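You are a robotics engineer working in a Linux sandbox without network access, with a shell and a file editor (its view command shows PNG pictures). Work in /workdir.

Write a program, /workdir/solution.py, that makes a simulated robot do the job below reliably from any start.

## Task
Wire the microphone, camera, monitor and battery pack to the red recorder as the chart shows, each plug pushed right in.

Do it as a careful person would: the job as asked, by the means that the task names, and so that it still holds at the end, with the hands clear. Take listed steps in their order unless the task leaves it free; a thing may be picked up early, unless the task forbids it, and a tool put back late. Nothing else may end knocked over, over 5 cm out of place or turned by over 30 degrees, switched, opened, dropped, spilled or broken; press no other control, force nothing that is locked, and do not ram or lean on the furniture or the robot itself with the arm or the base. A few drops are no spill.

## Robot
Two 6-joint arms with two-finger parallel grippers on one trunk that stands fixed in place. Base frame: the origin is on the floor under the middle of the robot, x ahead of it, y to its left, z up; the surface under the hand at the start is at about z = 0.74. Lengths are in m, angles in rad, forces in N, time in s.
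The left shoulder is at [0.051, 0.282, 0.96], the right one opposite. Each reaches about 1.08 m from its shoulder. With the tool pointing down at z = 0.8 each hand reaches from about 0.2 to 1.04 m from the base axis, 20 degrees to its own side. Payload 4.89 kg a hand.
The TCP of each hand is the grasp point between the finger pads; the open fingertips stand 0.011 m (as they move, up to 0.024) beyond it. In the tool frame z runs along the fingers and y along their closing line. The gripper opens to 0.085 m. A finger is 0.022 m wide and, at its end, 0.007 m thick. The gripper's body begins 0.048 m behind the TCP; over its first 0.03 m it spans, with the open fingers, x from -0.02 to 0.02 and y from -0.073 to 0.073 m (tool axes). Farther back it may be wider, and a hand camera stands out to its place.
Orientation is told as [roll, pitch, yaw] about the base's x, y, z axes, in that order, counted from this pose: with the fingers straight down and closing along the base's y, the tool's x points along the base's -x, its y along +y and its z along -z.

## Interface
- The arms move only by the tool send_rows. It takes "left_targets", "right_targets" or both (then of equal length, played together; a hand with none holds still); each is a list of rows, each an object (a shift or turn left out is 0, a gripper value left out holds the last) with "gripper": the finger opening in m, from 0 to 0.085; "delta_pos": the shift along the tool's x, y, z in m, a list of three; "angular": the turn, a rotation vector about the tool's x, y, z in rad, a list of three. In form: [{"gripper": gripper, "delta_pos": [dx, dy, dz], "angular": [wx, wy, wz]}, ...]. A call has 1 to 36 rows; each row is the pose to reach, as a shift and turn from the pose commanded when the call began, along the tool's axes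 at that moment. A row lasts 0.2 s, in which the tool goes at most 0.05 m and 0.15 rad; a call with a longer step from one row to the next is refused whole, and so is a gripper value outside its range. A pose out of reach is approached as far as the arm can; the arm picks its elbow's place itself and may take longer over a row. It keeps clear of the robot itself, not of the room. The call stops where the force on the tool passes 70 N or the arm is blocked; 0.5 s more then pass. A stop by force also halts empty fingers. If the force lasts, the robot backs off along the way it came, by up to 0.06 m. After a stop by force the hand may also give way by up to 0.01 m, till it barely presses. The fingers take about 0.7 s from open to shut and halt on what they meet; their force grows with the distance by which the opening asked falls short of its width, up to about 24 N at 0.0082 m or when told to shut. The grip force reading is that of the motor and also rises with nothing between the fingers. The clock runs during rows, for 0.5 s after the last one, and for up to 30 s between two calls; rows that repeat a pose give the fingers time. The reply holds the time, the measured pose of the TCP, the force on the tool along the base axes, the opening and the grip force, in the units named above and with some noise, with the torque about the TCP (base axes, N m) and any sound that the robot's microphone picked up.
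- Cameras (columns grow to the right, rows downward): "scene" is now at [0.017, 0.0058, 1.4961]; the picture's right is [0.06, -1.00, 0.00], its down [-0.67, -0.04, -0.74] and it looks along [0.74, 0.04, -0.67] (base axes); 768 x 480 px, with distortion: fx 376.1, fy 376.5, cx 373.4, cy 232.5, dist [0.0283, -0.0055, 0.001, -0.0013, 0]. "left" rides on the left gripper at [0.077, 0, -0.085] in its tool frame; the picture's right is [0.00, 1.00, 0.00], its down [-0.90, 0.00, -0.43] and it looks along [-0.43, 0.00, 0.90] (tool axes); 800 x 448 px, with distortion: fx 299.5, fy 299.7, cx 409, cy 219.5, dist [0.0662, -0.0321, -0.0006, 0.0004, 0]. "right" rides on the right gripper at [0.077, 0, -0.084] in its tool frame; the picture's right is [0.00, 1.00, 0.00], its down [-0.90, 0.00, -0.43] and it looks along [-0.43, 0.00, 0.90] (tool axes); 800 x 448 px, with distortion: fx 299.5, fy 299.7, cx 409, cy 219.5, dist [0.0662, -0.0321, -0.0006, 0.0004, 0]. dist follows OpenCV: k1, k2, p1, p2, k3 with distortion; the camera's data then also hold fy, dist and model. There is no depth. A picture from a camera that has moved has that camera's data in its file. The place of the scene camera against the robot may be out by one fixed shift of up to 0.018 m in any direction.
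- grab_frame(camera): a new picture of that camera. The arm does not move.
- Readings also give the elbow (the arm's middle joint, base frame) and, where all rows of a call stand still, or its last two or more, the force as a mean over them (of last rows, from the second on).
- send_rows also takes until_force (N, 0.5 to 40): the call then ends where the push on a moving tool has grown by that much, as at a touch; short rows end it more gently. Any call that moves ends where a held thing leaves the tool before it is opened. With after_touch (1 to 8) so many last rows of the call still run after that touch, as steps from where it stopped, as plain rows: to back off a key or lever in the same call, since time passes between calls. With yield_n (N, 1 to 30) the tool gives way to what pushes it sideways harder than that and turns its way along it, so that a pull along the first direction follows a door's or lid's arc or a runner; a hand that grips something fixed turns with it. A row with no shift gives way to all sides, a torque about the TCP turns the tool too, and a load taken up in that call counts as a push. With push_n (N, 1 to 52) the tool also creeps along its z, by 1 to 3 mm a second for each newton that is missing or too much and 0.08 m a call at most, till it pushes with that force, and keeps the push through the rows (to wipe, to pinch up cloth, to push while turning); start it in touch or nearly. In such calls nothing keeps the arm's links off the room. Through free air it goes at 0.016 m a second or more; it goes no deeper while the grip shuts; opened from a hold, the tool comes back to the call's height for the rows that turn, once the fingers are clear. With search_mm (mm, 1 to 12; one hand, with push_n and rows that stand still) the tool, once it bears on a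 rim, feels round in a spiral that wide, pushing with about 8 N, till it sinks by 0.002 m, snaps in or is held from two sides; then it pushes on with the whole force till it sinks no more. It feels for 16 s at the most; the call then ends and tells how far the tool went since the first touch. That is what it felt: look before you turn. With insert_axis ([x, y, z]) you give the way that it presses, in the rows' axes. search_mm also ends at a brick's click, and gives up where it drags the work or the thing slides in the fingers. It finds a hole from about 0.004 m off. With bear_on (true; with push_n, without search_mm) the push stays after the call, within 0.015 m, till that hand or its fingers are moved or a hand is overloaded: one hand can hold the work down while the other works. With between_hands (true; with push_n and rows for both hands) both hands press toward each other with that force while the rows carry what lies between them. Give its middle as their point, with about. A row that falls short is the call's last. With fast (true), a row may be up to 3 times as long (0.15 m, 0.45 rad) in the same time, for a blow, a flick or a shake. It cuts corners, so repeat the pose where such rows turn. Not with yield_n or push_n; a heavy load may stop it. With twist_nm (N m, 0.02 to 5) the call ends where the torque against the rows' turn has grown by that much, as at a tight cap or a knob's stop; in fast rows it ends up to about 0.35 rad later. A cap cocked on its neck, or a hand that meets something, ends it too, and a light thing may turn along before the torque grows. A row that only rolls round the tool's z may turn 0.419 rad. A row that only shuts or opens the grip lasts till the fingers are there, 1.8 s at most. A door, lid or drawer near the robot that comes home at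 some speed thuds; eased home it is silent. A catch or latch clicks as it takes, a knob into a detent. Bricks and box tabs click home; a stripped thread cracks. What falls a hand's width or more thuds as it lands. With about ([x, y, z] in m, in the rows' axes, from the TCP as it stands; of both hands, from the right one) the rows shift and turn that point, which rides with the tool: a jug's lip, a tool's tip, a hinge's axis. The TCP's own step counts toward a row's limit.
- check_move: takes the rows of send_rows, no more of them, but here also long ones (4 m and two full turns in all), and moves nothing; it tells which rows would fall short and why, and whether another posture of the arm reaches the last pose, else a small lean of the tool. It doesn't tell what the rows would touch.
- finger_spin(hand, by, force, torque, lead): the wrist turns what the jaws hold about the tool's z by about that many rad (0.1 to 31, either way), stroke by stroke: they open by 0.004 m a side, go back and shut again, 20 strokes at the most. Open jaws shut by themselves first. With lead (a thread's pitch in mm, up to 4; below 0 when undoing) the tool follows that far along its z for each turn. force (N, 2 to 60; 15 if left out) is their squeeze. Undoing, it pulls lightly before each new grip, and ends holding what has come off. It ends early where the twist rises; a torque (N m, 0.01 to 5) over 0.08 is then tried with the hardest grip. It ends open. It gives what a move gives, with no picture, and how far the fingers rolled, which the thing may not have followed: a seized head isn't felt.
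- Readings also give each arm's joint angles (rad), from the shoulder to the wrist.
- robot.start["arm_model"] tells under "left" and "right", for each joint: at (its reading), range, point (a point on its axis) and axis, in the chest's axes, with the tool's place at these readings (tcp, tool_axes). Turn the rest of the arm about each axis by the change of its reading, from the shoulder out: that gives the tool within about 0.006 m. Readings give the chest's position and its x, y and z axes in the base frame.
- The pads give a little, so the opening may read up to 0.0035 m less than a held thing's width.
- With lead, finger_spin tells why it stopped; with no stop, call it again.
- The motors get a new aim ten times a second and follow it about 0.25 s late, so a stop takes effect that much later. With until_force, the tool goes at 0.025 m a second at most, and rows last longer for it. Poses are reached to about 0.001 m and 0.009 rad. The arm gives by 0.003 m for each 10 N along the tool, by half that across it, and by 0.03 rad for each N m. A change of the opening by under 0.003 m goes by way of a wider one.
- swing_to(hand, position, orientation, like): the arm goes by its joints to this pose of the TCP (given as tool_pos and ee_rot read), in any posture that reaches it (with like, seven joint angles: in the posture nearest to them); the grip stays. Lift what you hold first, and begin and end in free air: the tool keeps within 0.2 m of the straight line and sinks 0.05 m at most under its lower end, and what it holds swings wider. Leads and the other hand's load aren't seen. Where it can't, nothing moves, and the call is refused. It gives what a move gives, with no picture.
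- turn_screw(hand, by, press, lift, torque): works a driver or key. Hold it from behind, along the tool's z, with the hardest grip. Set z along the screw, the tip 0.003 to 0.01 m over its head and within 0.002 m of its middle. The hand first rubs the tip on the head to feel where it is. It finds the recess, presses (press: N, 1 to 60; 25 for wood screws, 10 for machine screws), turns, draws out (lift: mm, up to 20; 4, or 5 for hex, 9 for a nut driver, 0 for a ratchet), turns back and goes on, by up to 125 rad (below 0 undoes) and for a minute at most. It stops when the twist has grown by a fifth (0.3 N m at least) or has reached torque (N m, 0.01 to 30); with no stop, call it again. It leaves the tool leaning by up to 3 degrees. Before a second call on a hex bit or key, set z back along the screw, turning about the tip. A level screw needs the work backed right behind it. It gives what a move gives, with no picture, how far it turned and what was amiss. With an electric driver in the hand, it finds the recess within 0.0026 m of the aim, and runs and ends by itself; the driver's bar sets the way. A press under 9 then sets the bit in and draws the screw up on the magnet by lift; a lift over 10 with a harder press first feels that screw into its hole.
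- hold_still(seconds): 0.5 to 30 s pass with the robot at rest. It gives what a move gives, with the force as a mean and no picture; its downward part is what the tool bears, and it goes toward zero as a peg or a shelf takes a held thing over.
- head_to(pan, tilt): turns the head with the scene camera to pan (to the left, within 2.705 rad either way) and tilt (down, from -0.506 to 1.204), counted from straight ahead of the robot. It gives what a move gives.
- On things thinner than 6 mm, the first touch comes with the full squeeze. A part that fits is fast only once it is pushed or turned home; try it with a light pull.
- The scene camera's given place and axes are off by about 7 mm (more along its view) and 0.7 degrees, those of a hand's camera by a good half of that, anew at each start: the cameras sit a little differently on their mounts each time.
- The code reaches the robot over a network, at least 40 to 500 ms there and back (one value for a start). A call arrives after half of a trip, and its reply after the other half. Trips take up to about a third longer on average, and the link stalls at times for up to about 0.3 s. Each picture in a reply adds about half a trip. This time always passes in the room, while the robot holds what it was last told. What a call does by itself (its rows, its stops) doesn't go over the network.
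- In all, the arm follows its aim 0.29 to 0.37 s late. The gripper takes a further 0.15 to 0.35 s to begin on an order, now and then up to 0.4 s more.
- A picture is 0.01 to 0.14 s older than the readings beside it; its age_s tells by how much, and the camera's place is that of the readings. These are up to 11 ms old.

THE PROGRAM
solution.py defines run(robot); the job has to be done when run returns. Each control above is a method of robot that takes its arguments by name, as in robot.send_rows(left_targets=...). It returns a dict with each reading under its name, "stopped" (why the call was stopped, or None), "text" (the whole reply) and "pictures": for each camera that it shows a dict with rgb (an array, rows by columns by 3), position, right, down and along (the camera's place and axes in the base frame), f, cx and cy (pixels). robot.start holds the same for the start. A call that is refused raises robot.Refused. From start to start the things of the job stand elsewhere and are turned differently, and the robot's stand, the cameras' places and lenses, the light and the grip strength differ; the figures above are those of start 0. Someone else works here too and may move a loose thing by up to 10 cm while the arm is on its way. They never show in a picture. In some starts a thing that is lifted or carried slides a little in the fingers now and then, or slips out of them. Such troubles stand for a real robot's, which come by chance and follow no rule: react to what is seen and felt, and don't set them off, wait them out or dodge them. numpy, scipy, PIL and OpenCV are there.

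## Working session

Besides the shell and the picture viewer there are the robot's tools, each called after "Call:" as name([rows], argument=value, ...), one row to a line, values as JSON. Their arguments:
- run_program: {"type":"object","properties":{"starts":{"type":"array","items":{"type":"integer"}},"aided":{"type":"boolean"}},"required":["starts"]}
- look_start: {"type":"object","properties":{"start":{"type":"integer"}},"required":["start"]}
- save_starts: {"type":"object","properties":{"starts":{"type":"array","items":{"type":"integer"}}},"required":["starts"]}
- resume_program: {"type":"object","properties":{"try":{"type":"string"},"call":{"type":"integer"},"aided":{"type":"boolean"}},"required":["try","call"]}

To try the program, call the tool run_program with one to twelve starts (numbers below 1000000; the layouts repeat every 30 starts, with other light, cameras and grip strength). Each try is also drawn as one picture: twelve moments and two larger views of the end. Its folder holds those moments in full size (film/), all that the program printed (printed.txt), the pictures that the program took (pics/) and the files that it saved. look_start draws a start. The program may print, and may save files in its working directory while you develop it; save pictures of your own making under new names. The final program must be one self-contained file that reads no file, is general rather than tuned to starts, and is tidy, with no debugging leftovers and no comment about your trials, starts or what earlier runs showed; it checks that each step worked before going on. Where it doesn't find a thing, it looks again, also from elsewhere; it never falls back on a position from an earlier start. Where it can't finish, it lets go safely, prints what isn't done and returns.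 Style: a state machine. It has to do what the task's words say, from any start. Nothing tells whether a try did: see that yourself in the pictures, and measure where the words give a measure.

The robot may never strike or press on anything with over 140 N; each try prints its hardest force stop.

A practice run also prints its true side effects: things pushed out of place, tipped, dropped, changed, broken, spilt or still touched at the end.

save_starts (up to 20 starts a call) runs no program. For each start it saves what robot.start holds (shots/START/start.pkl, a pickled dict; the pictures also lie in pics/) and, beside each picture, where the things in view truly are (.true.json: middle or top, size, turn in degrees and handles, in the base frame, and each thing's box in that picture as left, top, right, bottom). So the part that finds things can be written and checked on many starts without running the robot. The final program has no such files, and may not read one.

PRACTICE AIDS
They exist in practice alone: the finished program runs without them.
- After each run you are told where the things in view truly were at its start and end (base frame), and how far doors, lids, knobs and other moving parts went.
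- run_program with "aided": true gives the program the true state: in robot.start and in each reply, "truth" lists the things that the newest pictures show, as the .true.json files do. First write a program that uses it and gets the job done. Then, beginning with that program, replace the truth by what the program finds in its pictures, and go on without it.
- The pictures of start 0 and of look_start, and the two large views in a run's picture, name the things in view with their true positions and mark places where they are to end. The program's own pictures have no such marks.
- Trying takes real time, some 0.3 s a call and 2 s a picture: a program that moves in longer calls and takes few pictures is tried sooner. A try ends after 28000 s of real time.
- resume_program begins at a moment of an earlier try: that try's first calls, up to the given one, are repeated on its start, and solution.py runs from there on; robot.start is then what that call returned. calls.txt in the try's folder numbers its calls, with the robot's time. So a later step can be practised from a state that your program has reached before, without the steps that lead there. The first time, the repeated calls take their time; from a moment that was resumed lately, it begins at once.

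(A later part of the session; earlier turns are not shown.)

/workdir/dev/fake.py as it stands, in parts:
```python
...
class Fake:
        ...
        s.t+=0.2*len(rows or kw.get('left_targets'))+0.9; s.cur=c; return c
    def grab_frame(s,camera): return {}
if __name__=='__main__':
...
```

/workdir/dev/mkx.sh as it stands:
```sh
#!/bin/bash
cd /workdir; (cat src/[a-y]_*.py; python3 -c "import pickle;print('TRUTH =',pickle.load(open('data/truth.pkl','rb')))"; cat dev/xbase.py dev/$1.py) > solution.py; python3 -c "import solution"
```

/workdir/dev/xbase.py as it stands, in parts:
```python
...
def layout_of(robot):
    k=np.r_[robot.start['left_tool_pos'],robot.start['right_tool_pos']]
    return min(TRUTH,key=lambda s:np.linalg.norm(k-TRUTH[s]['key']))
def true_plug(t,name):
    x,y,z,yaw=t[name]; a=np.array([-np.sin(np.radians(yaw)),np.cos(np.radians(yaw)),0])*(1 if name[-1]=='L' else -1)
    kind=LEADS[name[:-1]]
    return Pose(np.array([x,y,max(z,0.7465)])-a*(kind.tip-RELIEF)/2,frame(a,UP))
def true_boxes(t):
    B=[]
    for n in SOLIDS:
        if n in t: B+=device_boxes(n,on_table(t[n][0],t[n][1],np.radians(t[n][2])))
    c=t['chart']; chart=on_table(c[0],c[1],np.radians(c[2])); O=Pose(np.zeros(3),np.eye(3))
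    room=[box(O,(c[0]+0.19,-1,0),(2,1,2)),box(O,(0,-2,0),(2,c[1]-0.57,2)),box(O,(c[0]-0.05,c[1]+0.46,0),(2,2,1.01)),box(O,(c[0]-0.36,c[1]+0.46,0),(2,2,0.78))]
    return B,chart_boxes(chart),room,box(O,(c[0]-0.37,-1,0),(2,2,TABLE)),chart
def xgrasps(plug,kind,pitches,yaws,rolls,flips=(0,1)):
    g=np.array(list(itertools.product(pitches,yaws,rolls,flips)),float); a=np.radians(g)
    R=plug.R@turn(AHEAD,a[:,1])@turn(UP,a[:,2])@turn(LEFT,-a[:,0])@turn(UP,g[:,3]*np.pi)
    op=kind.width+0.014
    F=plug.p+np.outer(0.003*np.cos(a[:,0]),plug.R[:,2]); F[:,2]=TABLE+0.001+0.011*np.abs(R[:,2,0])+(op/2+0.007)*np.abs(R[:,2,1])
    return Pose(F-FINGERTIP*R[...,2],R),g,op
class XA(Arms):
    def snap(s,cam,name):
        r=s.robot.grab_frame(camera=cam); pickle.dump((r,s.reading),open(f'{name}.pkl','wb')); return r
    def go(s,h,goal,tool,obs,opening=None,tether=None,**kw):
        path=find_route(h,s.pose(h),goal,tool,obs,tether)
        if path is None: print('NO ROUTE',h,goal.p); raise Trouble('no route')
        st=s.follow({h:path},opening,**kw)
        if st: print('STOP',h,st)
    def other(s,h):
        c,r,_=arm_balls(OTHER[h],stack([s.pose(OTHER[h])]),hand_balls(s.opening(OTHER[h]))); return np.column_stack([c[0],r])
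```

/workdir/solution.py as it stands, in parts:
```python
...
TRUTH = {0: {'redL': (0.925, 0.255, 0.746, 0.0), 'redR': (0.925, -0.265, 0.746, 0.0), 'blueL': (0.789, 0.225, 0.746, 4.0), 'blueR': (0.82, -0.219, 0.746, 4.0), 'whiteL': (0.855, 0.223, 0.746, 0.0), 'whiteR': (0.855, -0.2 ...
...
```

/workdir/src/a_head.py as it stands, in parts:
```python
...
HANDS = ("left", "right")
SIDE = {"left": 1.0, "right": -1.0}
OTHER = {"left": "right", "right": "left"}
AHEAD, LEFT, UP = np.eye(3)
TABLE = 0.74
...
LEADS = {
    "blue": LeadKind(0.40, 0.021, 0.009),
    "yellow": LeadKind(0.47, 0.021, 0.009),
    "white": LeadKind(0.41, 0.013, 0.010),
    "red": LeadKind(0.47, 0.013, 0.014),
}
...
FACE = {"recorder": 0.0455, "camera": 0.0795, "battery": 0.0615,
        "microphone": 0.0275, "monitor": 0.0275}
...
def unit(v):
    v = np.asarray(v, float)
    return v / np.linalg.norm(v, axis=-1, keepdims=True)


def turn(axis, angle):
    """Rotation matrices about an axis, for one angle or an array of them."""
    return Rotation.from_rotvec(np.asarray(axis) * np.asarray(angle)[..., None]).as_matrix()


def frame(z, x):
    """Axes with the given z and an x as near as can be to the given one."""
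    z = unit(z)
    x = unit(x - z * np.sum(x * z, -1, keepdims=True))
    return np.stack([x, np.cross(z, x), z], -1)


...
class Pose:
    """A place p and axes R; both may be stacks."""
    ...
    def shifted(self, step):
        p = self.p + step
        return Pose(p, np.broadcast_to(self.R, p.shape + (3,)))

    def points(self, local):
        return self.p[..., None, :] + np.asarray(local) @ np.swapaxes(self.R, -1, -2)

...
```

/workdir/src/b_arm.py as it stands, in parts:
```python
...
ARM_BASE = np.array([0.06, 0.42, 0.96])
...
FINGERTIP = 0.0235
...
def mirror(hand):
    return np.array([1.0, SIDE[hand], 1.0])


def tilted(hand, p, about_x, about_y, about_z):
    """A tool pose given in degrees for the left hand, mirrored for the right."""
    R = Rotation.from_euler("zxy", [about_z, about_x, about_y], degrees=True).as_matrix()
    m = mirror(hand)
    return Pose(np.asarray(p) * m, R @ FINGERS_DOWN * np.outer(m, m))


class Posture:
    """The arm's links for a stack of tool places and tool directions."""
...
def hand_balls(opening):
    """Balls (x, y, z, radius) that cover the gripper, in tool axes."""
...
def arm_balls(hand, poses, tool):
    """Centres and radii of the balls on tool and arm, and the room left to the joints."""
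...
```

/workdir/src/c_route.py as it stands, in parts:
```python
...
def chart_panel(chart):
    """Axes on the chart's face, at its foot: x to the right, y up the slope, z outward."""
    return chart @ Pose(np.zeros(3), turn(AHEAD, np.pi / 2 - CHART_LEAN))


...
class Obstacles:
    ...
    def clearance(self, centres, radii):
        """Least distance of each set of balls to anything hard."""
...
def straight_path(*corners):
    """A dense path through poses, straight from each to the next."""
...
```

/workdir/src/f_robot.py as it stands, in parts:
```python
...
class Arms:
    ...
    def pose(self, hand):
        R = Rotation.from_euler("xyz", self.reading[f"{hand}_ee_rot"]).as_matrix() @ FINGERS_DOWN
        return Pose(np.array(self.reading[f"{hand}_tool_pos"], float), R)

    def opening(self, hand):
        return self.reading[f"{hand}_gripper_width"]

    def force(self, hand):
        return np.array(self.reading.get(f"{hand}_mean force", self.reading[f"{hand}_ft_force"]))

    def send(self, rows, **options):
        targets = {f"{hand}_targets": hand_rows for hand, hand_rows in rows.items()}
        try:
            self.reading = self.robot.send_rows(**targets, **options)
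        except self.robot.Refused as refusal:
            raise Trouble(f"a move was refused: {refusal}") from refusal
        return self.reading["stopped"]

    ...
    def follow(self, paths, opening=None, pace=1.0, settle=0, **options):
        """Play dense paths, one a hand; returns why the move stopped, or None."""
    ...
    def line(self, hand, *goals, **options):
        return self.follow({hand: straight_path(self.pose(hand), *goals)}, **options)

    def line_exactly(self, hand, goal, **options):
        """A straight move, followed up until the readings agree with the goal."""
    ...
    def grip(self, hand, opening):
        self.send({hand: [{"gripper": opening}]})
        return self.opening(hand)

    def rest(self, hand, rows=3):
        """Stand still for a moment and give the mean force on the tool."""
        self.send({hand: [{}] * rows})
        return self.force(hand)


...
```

View /workdir/view/a.png

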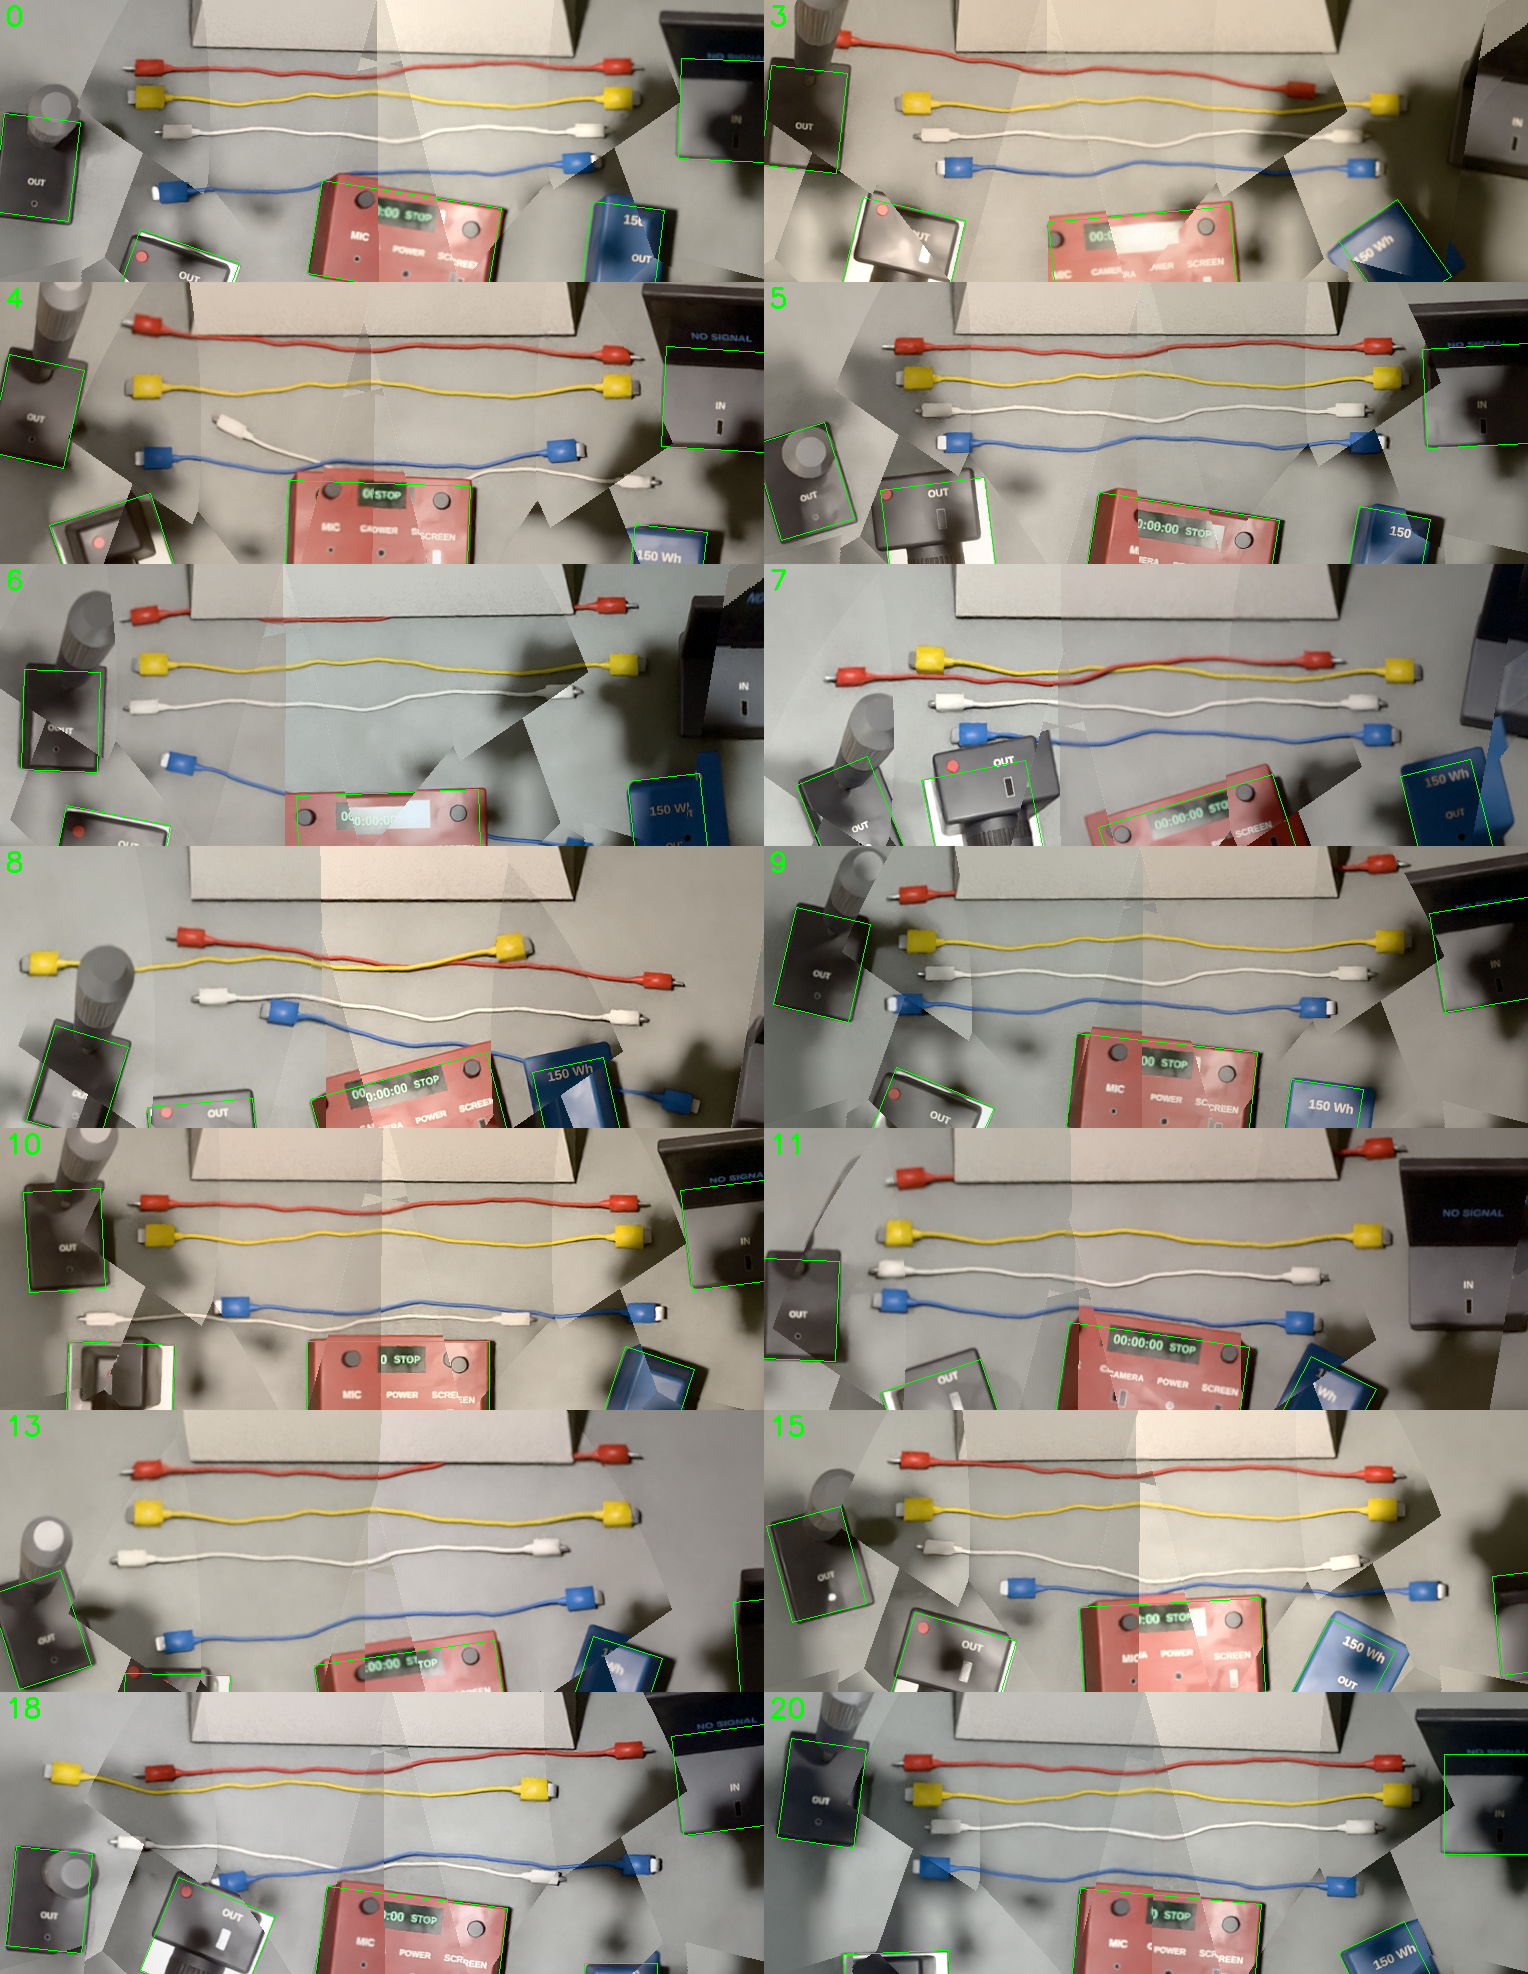

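```bash
cd /workdir; cat > dev/x3.py <<'P'
PLAN={6:[('blueR','recorder',[(0.69,-0.315,0.765),(0.80,-0.28,0.77),(0.86,-0.20,0.80),(0.87,-0.05,0.88),(0.85,0.08,0.97)])],
      29:[('blueR','recorder',[(0.735,-0.17,0.765),(0.83,-0.17,0.77),(0.89,-0.08,0.80),(0.88,0.05,0.88),(0.83,0.15,0.98)])],
      8:[('blueR','battery',[(0.83,-0.385,0.765),(0.91,-0.37,0.78),(0.95,-0.28,0.81),(0.93,-0.15,0.9)])],
      17:[('redL','short',0),('redR','long',0)],19:[('redL','short',0),('redR','long',0)],9:[('redR','short',0),('redL','long',0)]}
def reachable(h,tip,R):
    base=ARM_BASE*mirror(h); d=unit((np.asarray(tip)-base)*[1,1,0])
    Rs=turn(np.cross(d,UP),np.radians(np.arange(0,60,3.)))@R; P=Pose(tip-FINGERTIP*Rs[...,2],Rs)
    return P[np.argmax(Posture(h,P.p,Rs[...,2]).room>0.012)]
def run(robot):
    A=XA(robot); s=layout_of(robot); t=TRUTH[s]
    dev,ch,room,table,chart=true_boxes(t)
    for ph,(name,what,way) in enumerate(PLAN[s]):
        h='right' if name[-1]=='R' else 'left'; o=OTHER[h]; kind=LEADS[name[:-1]]; sg=SIDE[h]
        obs=lambda k:Obstacles(dev+ch+room+[table],A.other(k))
        if ph==0: A.follow({k:straight_path(A.pose(k),tilted(k,[0.58,0.36,1.03],0,0,0)) for k in HANDS},0.0)
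        plug=true_plug(t,name)
        if ph:
            c=[x for x in A.snap('scene','mid')['truth'] if x['name']=='red plug' and sg*(x['centre'][1]-chart.p[1])>0]; print('other plug',[(x['centre'],x['yaw']) for x in c])
            if c: plug=true_plug({name:(*c[0]['centre'],(c[0]['yaw']+90)%180-90)},name)
        G,g,op=xgrasps(plug,kind,range(50,131,10),range(-20,21,10),(-20,-15,-10,-5,0,5,10,15,20))
        c,r,rm=arm_balls(h,G,hand_balls(op)); gap=Obstacles(dev+ch+room).clearance(c,r)
        cost=np.abs(g[:,0]-90)/20+np.abs(g[:,1])/5+np.abs(g[:,2])/3+100*(rm<0.006)+100*(gap<0.002)+3*np.exp(-gap/0.01)
        k=np.argmin(cost); G=G[k]; print(s,'grasp',g[k],gap[k].round(3),rm[k].round(3))
        pre=G.shifted(-0.03*G.R[:,2]); A.go(h,pre,hand_balls(op),obs(h),op)
        A.line_exactly(h,G.shifted(-0.006*G.R[:,2])); A.line(h,G,until_force=4)
        if g[k,2]: A.grip(h,kind.width+0.004); A.line(h,G.shifted(-0.004*UP),until_force=3)
        print('w',A.grip(h,0))
        if isinstance(way,list): pt=np.array([*t[what][:2],TABLE+FACE[what]]); z=-UP; axis=-UP
        else:
            pt=chart_panel(chart).points([[sg*0.05,0.05,0]])[0]; z=unit([np.sin(0.45),0,-np.cos(0.45)]); axis=z; x0,y0=chart.p[:2]
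            if what=='short': way=[plug.p+[-0.02,0,0.012],(x0-0.05,y0+sg*0.235,0.765),(x0-0.085,y0+sg*0.19,0.775)]
            else: way=[plug.p+[-0.02,0,0.012],(x0-0.06,y0+sg*0.24,0.77),(x0-0.20,y0+sg*0.15,0.85),(x0-0.42,y0-sg*0.05,0.92),(x0-0.47,y0-sg*0.12,0.94)]
        hold=reachable(o,pt,frame(z,-SIDE[o]*LEFT if z[0] else AHEAD*-1))
        A.go(o,hold.shifted(-0.025*axis),hand_balls(0),obs(o),0.0)
        A.line(o,hold.shifted(0.012*axis),until_force=5)
        A.send({o:[{}]*4},push_n=22,insert_axis=(hold.R.T@axis).tolist()); print('press',A.pose(o).p-hold.p,A.force(o),A.rest(o))
        Rv=frame(-UP,G.R[:,0]); f0=None; n=0
        for j,w in enumerate(way):
            p0=A.pose(h); goal=reachable(h,np.array(w),Rv if j>1 else G.R); m=int(np.ceil(np.linalg.norm(goal.p-p0.p)/0.06)); path=straight_path(p0,goal)
            for i in range(1,m+1):
                st=A.line(h,path[int(40*i/m)],until_force=25)
                print(j,A.pose(h).p,'F',A.force(h).round(),'hold',A.force(o).round(),round(A.opening(h),4),'STOP' if st else '')
                n+=bool(st)
                if n>=3 or A.opening(h)<0.005: break
            if n>=3 or A.opening(h)<0.005: break
        r=A.snap('scene',f's{ph}'); A.snap(o,f'o{ph}')
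        if what=='short':
            A.line(h,reachable(h,np.array([x0-0.025,y0+sg*0.27,0.765]),G.R)); A.line(h,A.pose(h).shifted(-0.03*UP),until_force=3); A.grip(h,0.027)
            A.line(h,A.pose(h).shifted(-0.05*A.pose(h).R[:,2])); A.line(o,A.pose(o).shifted(-0.05*axis))
            for k in (o,h): A.go(k,tilted(k,[0.58,0.36,1.03],0,0,0),hand_balls(0.03),obs(k),0.0)
P
dev/mkx.sh x3; sed -i 's/def grab_frame(s,camera): return {}/def grab_frame(s,camera): return {"truth":[]}/' dev/fake.py; python3 dev/fake.py 6 8 29 17 19 9 | grep -E "grasp|sim|ROUTE"
```

```text
6 grasp [90.  0.  0.  0.] 0.034 0.146
sim 30.40000000000001 cpu 2.678799867630005
8 grasp [90.  0.  0.  1.] 0.035 0.122
sim 27.500000000000007 cpu 2.816182851791382
29 grasp [90.  0.  0.  0.] 0.032 0.154
sim 29.800000000000008 cpu 3.401305675506592
17 grasp [ 90.   0. -15.   1.] 0.038 0.009
17 grasp [90.  0. 15.  1.] 0.019 0.022
sim 72.79999999999998 cpu 9.094996690750122
19 grasp [90.  0. -5.  1.] 0.012 0.01
19 grasp [90.  0.  0.  1.] 0.028 0.025
sim 68.89999999999998 cpu 9.338431119918823
9 grasp [90.  0.  5.  1.] 0.022 0.018
9 grasp [90.  0.  0.  1.] 0.017 0.025
sim 69.59999999999998 cpu 8.359830379486084
```

Call:
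run_program(starts=[6,8,29,17,19,9], aided=true)

```text
start 6: the program ran to its end; ended at 39 s after 20 calls; force stops 0; side effects: recorder is still touched; blue lead b is still touched; picture: runs/016_start6/film.png
truly, at the start (base frame, m): red lead middle [0.951, -0.103, 0.746]; red plug middle [0.943, 0.155, 0.747], turned 7.0 degrees; red plug middle [0.955, -0.362, 0.746], turned 1.0 degrees; blue lead middle [0.734, -0.105, 0.743]; blue plug middle [0.782, 0.113, 0.746], turned -12.0 degrees; blue plug middle [0.687, -0.322, 0.746], turned -12.0 degrees; white lead middle [0.852, -0.075, 0.743]; white plug middle [0.843, 0.153, 0.746], turned 2.0 degrees; white plug middle [0.86, -0.302, 0.746], turned 2.0 degrees; yellow lead middle [0.89, -0.115, 0.743]; yellow plug middle [0.89, 0.142, 0.746], turned 0.0 degrees; yellow plug middle [0.89, -0.372, 0.746], turned 0.0 degrees; battery pack middle [0.715, -0.424, 0.771], turned -84.0 degrees; camera middle [0.671, 0.191, 0.781], turned -101.0 degrees; recorder middle [0.698, -0.117, 0.768], turned -88.0 degrees; microphone middle [0.829, 0.244, 0.82], turned -92.0 degrees
truly, at the end (base frame, m): red lead middle [0.951, -0.103, 0.746]; red plug middle [0.943, 0.155, 0.747], turned 7.0 degrees; red plug middle [0.955, -0.362, 0.746], turned 1.0 degrees; blue lead middle [0.778, -0.094, 0.757]; blue plug middle [0.775, 0.089, 0.746], turned -15.0 degrees; blue plug middle [0.864, -0.163, 0.829], turned -12.0 degrees; white lead middle [0.852, -0.075, 0.743]; white plug middle [0.843, 0.153, 0.746], turned 2.0 degrees; white plug middle [0.86, -0.302, 0.746], turned 2.0 degrees; yellow lead middle [0.89, -0.115, 0.743]; yellow plug middle [0.89, 0.142, 0.746], turned 0.0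 degrees; yellow plug middle [0.89, -0.372, 0.746], turned 0.0 degrees; recorder middle [0.72, -0.103, 0.768], turned -70.0 degrees; wiring chart middle [1.04, -0.106, 0.873], turned -89.0 degrees; camera middle [0.671, 0.191, 0.781], turned -101.0 degrees; battery pack middle [0.715, -0.424, 0.771], turned -84.0 degrees
6 grasp [90.  0.  0.  0.] 0.034 0.146
w 0.0212
press [0.    0.    0.002] [-4.54  2.6  16.33] [-6.35  4.07 21.08]
0 [ 0.691 -0.315  0.788] F [-0. -1. -0.] hold [-6.  4. 22.] 0.0212 
1 [ 0.745 -0.296  0.79 ] F [-2.  0. -1.] hold [-6.  4. 22.] 0.0212 
1 [ 0.797 -0.278  0.792] F [-7.  4. -4.] hold [-3.  3. 17.] 0.0212 
2 [ 0.827 -0.24   0.805] F [-12.  -0.  -7.] hold [ 8.  6. 21.] 0.0212 
2 [ 0.86  -0.203  0.823] F [-12.  -4.  -8.] hold [ 8.  9. 21.] 0.0212 
3 [ 0.864 -0.164  0.847] F [-7. -5. -6.] hold [ 7.  8. 21.] 0.0212 
3 [ 0.864 -0.164  0.847] F [-6. -5. -7.] hold [ 6.  8. 20.] 0.0212 STOP
3 [ 0.864 -0.164  0.847] F [-7. -5. -7.] hold [ 7.  7. 20.] 0.0212 STOP
4 [ 0.864 -0.164  0.847] F [-6. -5. -8.] hold [ 6.  8. 20.] 0.0212 STOP

start 8: the program ran to its end; ended at 42 s after 19 calls; force stops 0; side effects: battery pack is still touched; blue lead b is still touched; picture: runs/016_start8/film.png
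truly, at the start (base frame, m): red lead middle [0.981, -0.112, 0.743]; red plug middle [1.004, 0.147, 0.746], turned -5.0 degrees; red plug middle [0.957, -0.371, 0.746], turned -5.0 degrees; blue lead middle [0.876, -0.173, 0.743]; blue plug middle [0.922, 0.044, 0.746], turned -9.0 degrees; blue plug middle [0.825, -0.39, 0.747], turned -13.0 degrees; white lead middle [0.929, -0.106, 0.743]; white plug middle [0.939, 0.121, 0.746], turned 1.0 degrees; white plug middle [0.917, -0.333, 0.746], turned -3.0 degrees; yellow lead middle [0.979, 0.049, 0.744]; yellow plug middle [0.976, 0.307, 0.746], turned 0.0 degrees; yellow plug middle [0.993, -0.207, 0.747], turned 8.0 degrees; camera middle [0.768, 0.13, 0.781], turned -85.0 degrees; microphone middle [0.844, 0.27, 0.82], turned -107.0 degrees; thumb nut middle [0.815, 0.43, 0.753], turned -90.0 degrees; white spacer middle [0.88, 0.43, 0.757], turned -90.0 degrees
truly, at the end (base frame, m): red lead middle [0.981, -0.112, 0.743]; red plug middle [1.004, 0.147, 0.746], turned -5.0 degrees; red plug middle [0.957, -0.371, 0.746], turned -5.0 degrees; blue lead middle [0.886, -0.198, 0.771]; blue plug middle [0.898, -0.044, 0.746], turned 173.0 degrees; blue plug middle [0.928, -0.163, 0.893], turned -15.0 degrees; white lead middle [0.929, -0.106, 0.743]; white plug middle [0.917, -0.333, 0.746], turned -3.0 degrees; yellow lead middle [0.979, 0.049, 0.744]; yellow plug middle [0.976, 0.307, 0.746], turned 0.0 degrees; yellow plug middle [0.993, -0.207, 0.747], turned 8.0 degrees; battery pack middle [0.819, -0.266, 0.772], turned -51.0 degrees; recorder middle [0.803, -0.097, 0.767], turned -75.0 degrees; wiring chart middle [1.145, -0.065, 0.873], turned -90.0 degrees; monitor middle [0.84, -0.52, 0.795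], turned -99.0 degrees; camera middle [0.768, 0.13, 0.781], turned -85.0 degrees
8 grasp [90.  0.  0.  1.] 0.035 0.122
w 0.021
press [ 0.002 -0.001  0.006] [-2.81  2.17 14.81] [-3.93  2.93 20.6 ]
0 [ 0.83  -0.383  0.788] F [ 0.  4. -3.] hold [-4.  3. 20.] 0.0208 
1 [ 0.868 -0.377  0.793] F [-5.  5. -6.] hold [-3.  1. 21.] 0.0208 
1 [ 0.908 -0.368  0.799] F [-16.   9. -10.] hold [ 5. -1. 20.] 0.0216 
2 [ 0.933 -0.328  0.824] F [-3.  1. -2.] hold [ 5.  4. 20.] 0.0221 
2 [ 0.949 -0.281  0.832] F [-4. -2. -3.] hold [ 5.  5. 20.] 0.0234 
3 [ 0.94  -0.242  0.857] F [ -9.  -6. -13.] hold [ 1.  8. 22.] 0.0216 
3 [ 0.936 -0.196  0.894] F [-3. -4. -6.] hold [ 4.  8. 22.] 0.0216 
3 [ 0.928 -0.153  0.924] F [-2. -6. -6.] hold [ 0. 10. 20.] 0.0213

start 29: the program ran to its end; ended at 40 s after 21 calls; force stops 0; side effects: recorder is still touched; blue lead b is still touched; picture: runs/016_start29/film.png
truly, at the start (base frame, m): red lead middle [0.954, -0.083, 0.744]; red plug middle [0.916, 0.174, 0.746], turned 8.0 degrees; red plug middle [0.992, -0.339, 0.746], turned 9.0 degrees; blue lead middle [0.748, 0.045, 0.743]; blue plug middle [0.762, 0.267, 0.746], turned -4.0 degrees; blue plug middle [0.733, -0.177, 0.747], turned -4.0 degrees; white lead middle [0.846, -0.024, 0.743]; white plug middle [0.847, 0.204, 0.746], turned 0.0 degrees; white plug middle [0.845, -0.251, 0.746], turned 0.0 degrees; yellow lead middle [0.89, -0.015, 0.743]; yellow plug middle [0.89, 0.242, 0.746], turned 0.0 degrees; yellow plug middle [0.89, -0.272, 0.746], turned 0.0 degrees; camera middle [0.671, 0.236, 0.781], turned -85.0 degrees; microphone middle [0.833, 0.378, 0.82], turned -97.0 degrees; battery pack middle [0.731, -0.27, 0.771], turned -93.0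 degrees; thumb nut middle [0.715, 0.48, 0.753], turned -90.0 degrees
truly, at the end (base frame, m): red lead middle [0.954, -0.083, 0.744]; red plug middle [0.916, 0.174, 0.746], turned 8.0 degrees; red plug middle [0.992, -0.339, 0.746], turned 9.0 degrees; blue lead middle [0.803, 0.024, 0.759]; blue plug middle [0.77, 0.208, 0.746], turned 176.0 degrees; blue plug middle [0.887, -0.033, 0.835], turned -4.0 degrees; white lead middle [0.846, -0.024, 0.743]; white plug middle [0.847, 0.204, 0.746], turned 0.0 degrees; white plug middle [0.845, -0.251, 0.746], turned 0.0 degrees; yellow lead middle [0.89, -0.015, 0.743]; yellow plug middle [0.89, 0.242, 0.746], turned 0.0 degrees; yellow plug middle [0.89, -0.272, 0.746], turned 0.0 degrees; recorder middle [0.741, 0.006, 0.768], turned -61.0 degrees; wiring chart middle [1.047, -0.037, 0.873], turned -90.0 degrees; camera middle [0.671, 0.236, 0.781], turned -85.0 degrees; battery pack middle [0.731, -0.27, 0.771], turned -93.0 degrees
29 grasp [90.  0.  0.  0.] 0.032 0.154
w 0.0204
press [-0.001 -0.     0.002] [-5.22  2.39 16.83] [-7.31  3.5  22.07]
0 [ 0.735 -0.169  0.788] F [ 0.  1. -2.] hold [-8.  4. 22.] 0.0204 
1 [ 0.779 -0.167  0.787] F [-5.  7. -7.] hold [-1.  2. 20.] 0.0204 
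1 [ 0.828 -0.168  0.792] F [-14.  13. -10.] hold [ 5.  1. 20.] 0.0211 
2 [ 0.865 -0.13   0.812] F [-4.  0. -3.] hold [ 3.  4. 20.] 0.0211 
2 [ 0.888 -0.082  0.82 ] F [-10.  -4.  -7.] hold [ 5.  8. 19.] 0.0211 
3 [ 0.886 -0.042  0.847] F [-8. -6. -8.] hold [ 4.  9. 20.] 0.0211 
3 [ 0.886 -0.033  0.852] F [-5. -6. -7.] hold [ 4.  9. 20.] 0.0211 STOP
3 [ 0.886 -0.033  0.852] F [-6. -7. -9.] hold [ 5.  8. 20.] 0.0211 STOP
4 [ 0.886 -0.033  0.852] F [-6. -6. -8.] hold [ 5.  8. 20.] 0.0211 STOP

start 17: the program crashed; ended at 48 s after 26 calls; force stops 0; side effects: none; picture: runs/016_start17/film.png
truly, at the start (base frame, m): red lead middle [1.017, -0.058, 0.746]; red plug middle [1.012, 0.203, 0.746], turned 1.0 degrees; red plug middle [1.02, -0.319, 0.746], turned 1.0 degrees; blue lead middle [0.87, -0.075, 0.743]; blue plug middle [0.87, 0.147, 0.746], turned 0.0 degrees; blue plug middle [0.87, -0.297, 0.746], turned 0.0 degrees; white lead middle [0.905, -0.055, 0.743]; white plug middle [0.905, 0.173, 0.746], turned 0.0 degrees; white plug middle [0.905, -0.283, 0.746], turned 0.0 degrees; yellow lead middle [0.94, -0.065, 0.743]; yellow plug middle [0.94, 0.192, 0.746], turned 0.0 degrees; yellow plug middle [0.94, -0.322, 0.746], turned 0.0 degrees; battery pack middle [0.727, -0.31, 0.771], turned -114.0 degrees; camera middle [0.768, 0.24, 0.781], turned -100.0 degrees; monitor middle [0.912, -0.438, 0.795], turned -75.0 degrees; recorder middle [0.772, -0.056, 0.767], turned -85.0 degrees
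truly, at the end (base frame, m): red lead middle [1.044, -0.047, 0.745]; red plug middle [0.971, 0.204, 0.749], turned -153.0 degrees; red plug middle [1.131, -0.292, 0.746], turned 37.0 degrees; blue lead middle [0.87, -0.075, 0.743]; blue plug middle [0.87, 0.147, 0.746], turned 0.0 degrees; blue plug middle [0.87, -0.297, 0.746], turned 0.0 degrees; white lead middle [0.905, -0.055, 0.743]; white plug middle [0.905, 0.173, 0.746], turned 0.0 degrees; white plug middle [0.905, -0.283, 0.746], turned 0.0 degrees; yellow lead middle [0.94, -0.065, 0.743]; yellow plug middle [0.94, 0.192, 0.746], turned 0.0 degrees; yellow plug middle [0.94, -0.322, 0.746], turned 0.0 degrees; battery pack middle [0.727, -0.31, 0.771], turned -114.0 degrees; thumb nut middle [0.765, 0.43, 0.753], turned -90.0 degrees; camera middle [0.768, 0.24, 0.781], turned -100.0 degrees; thumb nut middle [0.765, 0.49, 0.753], turned -90.0 degrees
17 grasp [ 90.   0. -15.   1.] 0.038 0.009
w 0.0136
press [ 0.005 -0.001 -0.004] [-14.45  -2.96  11.64] [-22.35  -4.93  17.42]
0 [0.987 0.198 0.779] F [ 5. -5. -3.] hold [-23.  -5.  17.] 0.0136 
1 [0.941 0.172 0.789] F [10. -5. -4.] hold [-27.   2.  17.] 0.0132 
2 [0.909 0.126 0.8  ] F [ 8. -1. -3.] hold [-25.   4.  18.] 0.0132 
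other plug [([1.131, -0.292, 0.746], 37.0)]
17 grasp [110. -20.  20.   0.] 0.002 -0.094
NO ROUTE right [ 1.118 -0.312  0.799]
Traceback (most recent call last):
  File "solution.py", line 527, in run
    pre=G.shifted(-0.03*G.R[:,2]); A.go(h,pre,hand_balls(op),obs(h),op)
                                   ~~~~^^^^^^^^^^^^^^^^^^^^^^^^^^^^^^^^
  File "solution.py", line 499, in go
    if path is None: print('NO ROUTE',h,goal.p); raise Trouble('no route')
                                                 ^^^^^^^^^^^^^^^^^^^^^^^^^
<run_path>.Trouble: no route

start 19: the program ran to its end; ended at 74 s after 39 calls; force stops 0; side effects: filming chart is still touched; picture: runs/016_start19/film.png
truly, at the start (base frame, m): red lead middle [0.958, -0.067, 0.745]; red plug middle [0.966, 0.193, 0.746], turned -1.0 degrees; red plug middle [0.951, -0.326, 0.748], turned -4.0 degrees; blue lead middle [0.812, -0.066, 0.743]; blue plug middle [0.809, 0.157, 0.746], turned 1.0 degrees; blue plug middle [0.815, -0.288, 0.746], turned 1.0 degrees; white lead middle [0.857, -0.074, 0.743]; white plug middle [0.857, 0.154, 0.746], turned 0.0 degrees; white plug middle [0.856, -0.302, 0.746], turned 0.0 degrees; yellow lead middle [0.89, -0.065, 0.743]; yellow plug middle [0.89, 0.192, 0.746], turned 0.0 degrees; yellow plug middle [0.89, -0.322, 0.746], turned 0.0 degrees; camera middle [0.713, 0.182, 0.781], turned -77.0 degrees; battery pack middle [0.677, -0.272, 0.771], turned -63.0 degrees; thumb nut middle [0.715, 0.43, 0.753], turned -90.0 degrees; microphone middle [0.884, 0.314, 0.82], turned -89.0 degrees
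truly, at the end (base frame, m): red lead middle [0.977, -0.044, 0.744]; red plug middle [0.921, 0.2, 0.746], turned -6.0 degrees; red plug middle [1.058, -0.278, 0.752], turned 14.0 degrees; blue lead middle [0.812, -0.066, 0.743]; blue plug middle [0.809, 0.157, 0.746], turned 1.0 degrees; blue plug middle [0.815, -0.288, 0.746], turned 1.0 degrees; white lead middle [0.857, -0.074, 0.743]; white plug middle [0.857, 0.154, 0.746], turned 0.0 degrees; white plug middle [0.856, -0.302, 0.746], turned 0.0 degrees; yellow lead middle [0.889, -0.065, 0.743]; yellow plug middle [0.884, 0.193, 0.746], turned 3.0 degrees; yellow plug middle [0.89, -0.322, 0.746], turned 0.0 degrees; wiring chart middle [1.054, -0.045, 0.875], turned -90.0 degrees; monitor middle [0.841, -0.429, 0.795], turned -92.0 degrees; recorder middle [0.717, -0.078, 0.767], turned -104.0 degrees; camera middle [0.713, 0.182, 0.781], turned -77.0 degrees
19 grasp [90.  0. -5.  1.] 0.012 0.01
w 0.0132
press [ 0.004 -0.001 -0.003] [-6.57 -1.02  8.01] [-12.23  -2.01  13.67]
0 [0.944 0.19  0.78 ] F [ 9. -5. -4.] hold [-15.  -1.  14.] 0.0126 
1 [0.893 0.173 0.792] F [ 1.  0. -0.] hold [-27.   1.   5.] 0.0132 
2 [0.863 0.125 0.797] F [ 0.  1. -0.] hold [-26.   0.   6.] 0.0129 
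other plug [([1.05, -0.285, 0.765], -22.0)]
19 grasp [130.   0.   5.   0.] -0.003 0.008
w 0.0
press [ 0.002 -0.001 -0.005] [-14.82   5.28  10.65] [-19.73   6.85  14.78]
0 [ 1.023 -0.297  0.794] F [ 0. -1.  1.] hold [-20.   6.  14.] 0.0

start 9: the program ran to its end; ended at 85 s after 44 calls; force stops 1, the hardest at 74 N; side effects: microphone is still touched; red lead a is still touched; filming chart is still touched; picture: runs/016_start9/film.png
truly, at the start (base frame, m): red lead middle [0.959, -0.006, 0.746]; red plug middle [0.941, 0.254, 0.746], turned 4.0 degrees; red plug middle [0.974, -0.266, 0.747], turned 4.0 degrees; blue lead middle [0.82, 0.034, 0.743]; blue plug middle [0.822, 0.256, 0.746], turned 0.0 degrees; blue plug middle [0.818, -0.189, 0.746], turned -1.0 degrees; white lead middle [0.855, -0.005, 0.743]; white plug middle [0.855, 0.223, 0.746], turned 0.0 degrees; white plug middle [0.855, -0.233, 0.746], turned 0.0 degrees; yellow lead middle [0.89, -0.015, 0.743]; yellow plug middle [0.89, 0.242, 0.746], turned 0.0 degrees; yellow plug middle [0.89, -0.272, 0.746], turned 0.0 degrees; battery pack middle [0.682, -0.198, 0.771], turned -98.0 degrees; camera middle [0.679, 0.236, 0.781], turned -112.0 degrees; monitor middle [0.877, -0.387, 0.795], turned -81.0 degrees; recorder middle [0.727, -0.023, 0.767], turned -96.0 degrees
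truly, at the end (base frame, m): red lead middle [0.898, -0.034, 0.76]; red plug middle [0.882, 0.218, 0.784], turned -3.0 degrees; blue lead middle [0.82, 0.034, 0.743]; blue plug middle [0.822, 0.256, 0.746], turned 0.0 degrees; blue plug middle [0.818, -0.189, 0.746], turned -1.0 degrees; white lead middle [0.855, -0.005, 0.743]; white plug middle [0.855, 0.223, 0.746], turned 0.0 degrees; white plug middle [0.855, -0.233, 0.746], turned 0.0 degrees; yellow lead middle [0.888, -0.015, 0.743]; yellow plug middle [0.89, 0.242, 0.746], turned 0.0 degrees; wiring chart middle [1.008, 0.01, 0.884], turned -76.0 degrees; microphone middle [0.848, 0.347, 0.831], turned -120.0 degrees; camera middle [0.679, 0.236, 0.781], turned -112.0 degrees; recorder middle [0.727, -0.023, 0.767], turned -96.0 degrees; battery pack middle [0.682, -0.198, 0.771], turned -98.0 degrees; ribbed beech board middle [0.77, 0.51, 0.748], turned -90.0 degrees
9 grasp [90.  0.  5.  1.] 0.022 0.018
w 0.013
press [ 0.007 -0.001 -0.012] [-3.28  0.13  4.8 ] [-6.76 -0.14  9.2 ]
0 [ 0.952 -0.262  0.781] F [ 3.  6. -3.] hold [-7.  0.  9.] 0.013 
1 [ 0.917 -0.254  0.786] F [ 3. -1. -1.] hold [-13.   1.  10.] 0.013 
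1 [ 0.886 -0.241  0.787] F [11. -1. -6.] hold [-32.   7.  16.] 0.013 
2 [ 0.849 -0.194  0.8  ] F [ 0. -0.  0.] hold [-4.  0.  6.] 0.013 
other plug [([0.968, 0.223, 0.747], -4.0)]
9 grasp [100.   0.  -5.   0.] 0.003 0.021
w 0.0132
press [ 0.008  0.001 -0.016] [-12.56  -2.44  10.54] [-19.35  -4.2   16.47]
0 [0.951 0.225 0.777] F [ 20.  -3. -13.] hold [-42.  -9.  26.] 0.0132 
1 [0.937 0.228 0.779] F [ 5. -0. -4.] hold [-9. -1.  2.] 0.0132 STOP
1 [0.912 0.231 0.787] F [ 6. -0. -1.] hold [-3. -1.  3.] 0.0132 STOP
2 [0.879 0.218 0.804] F [ 3. -3.  1.] hold [-6. -2.  3.] 0.0132 STOP
```

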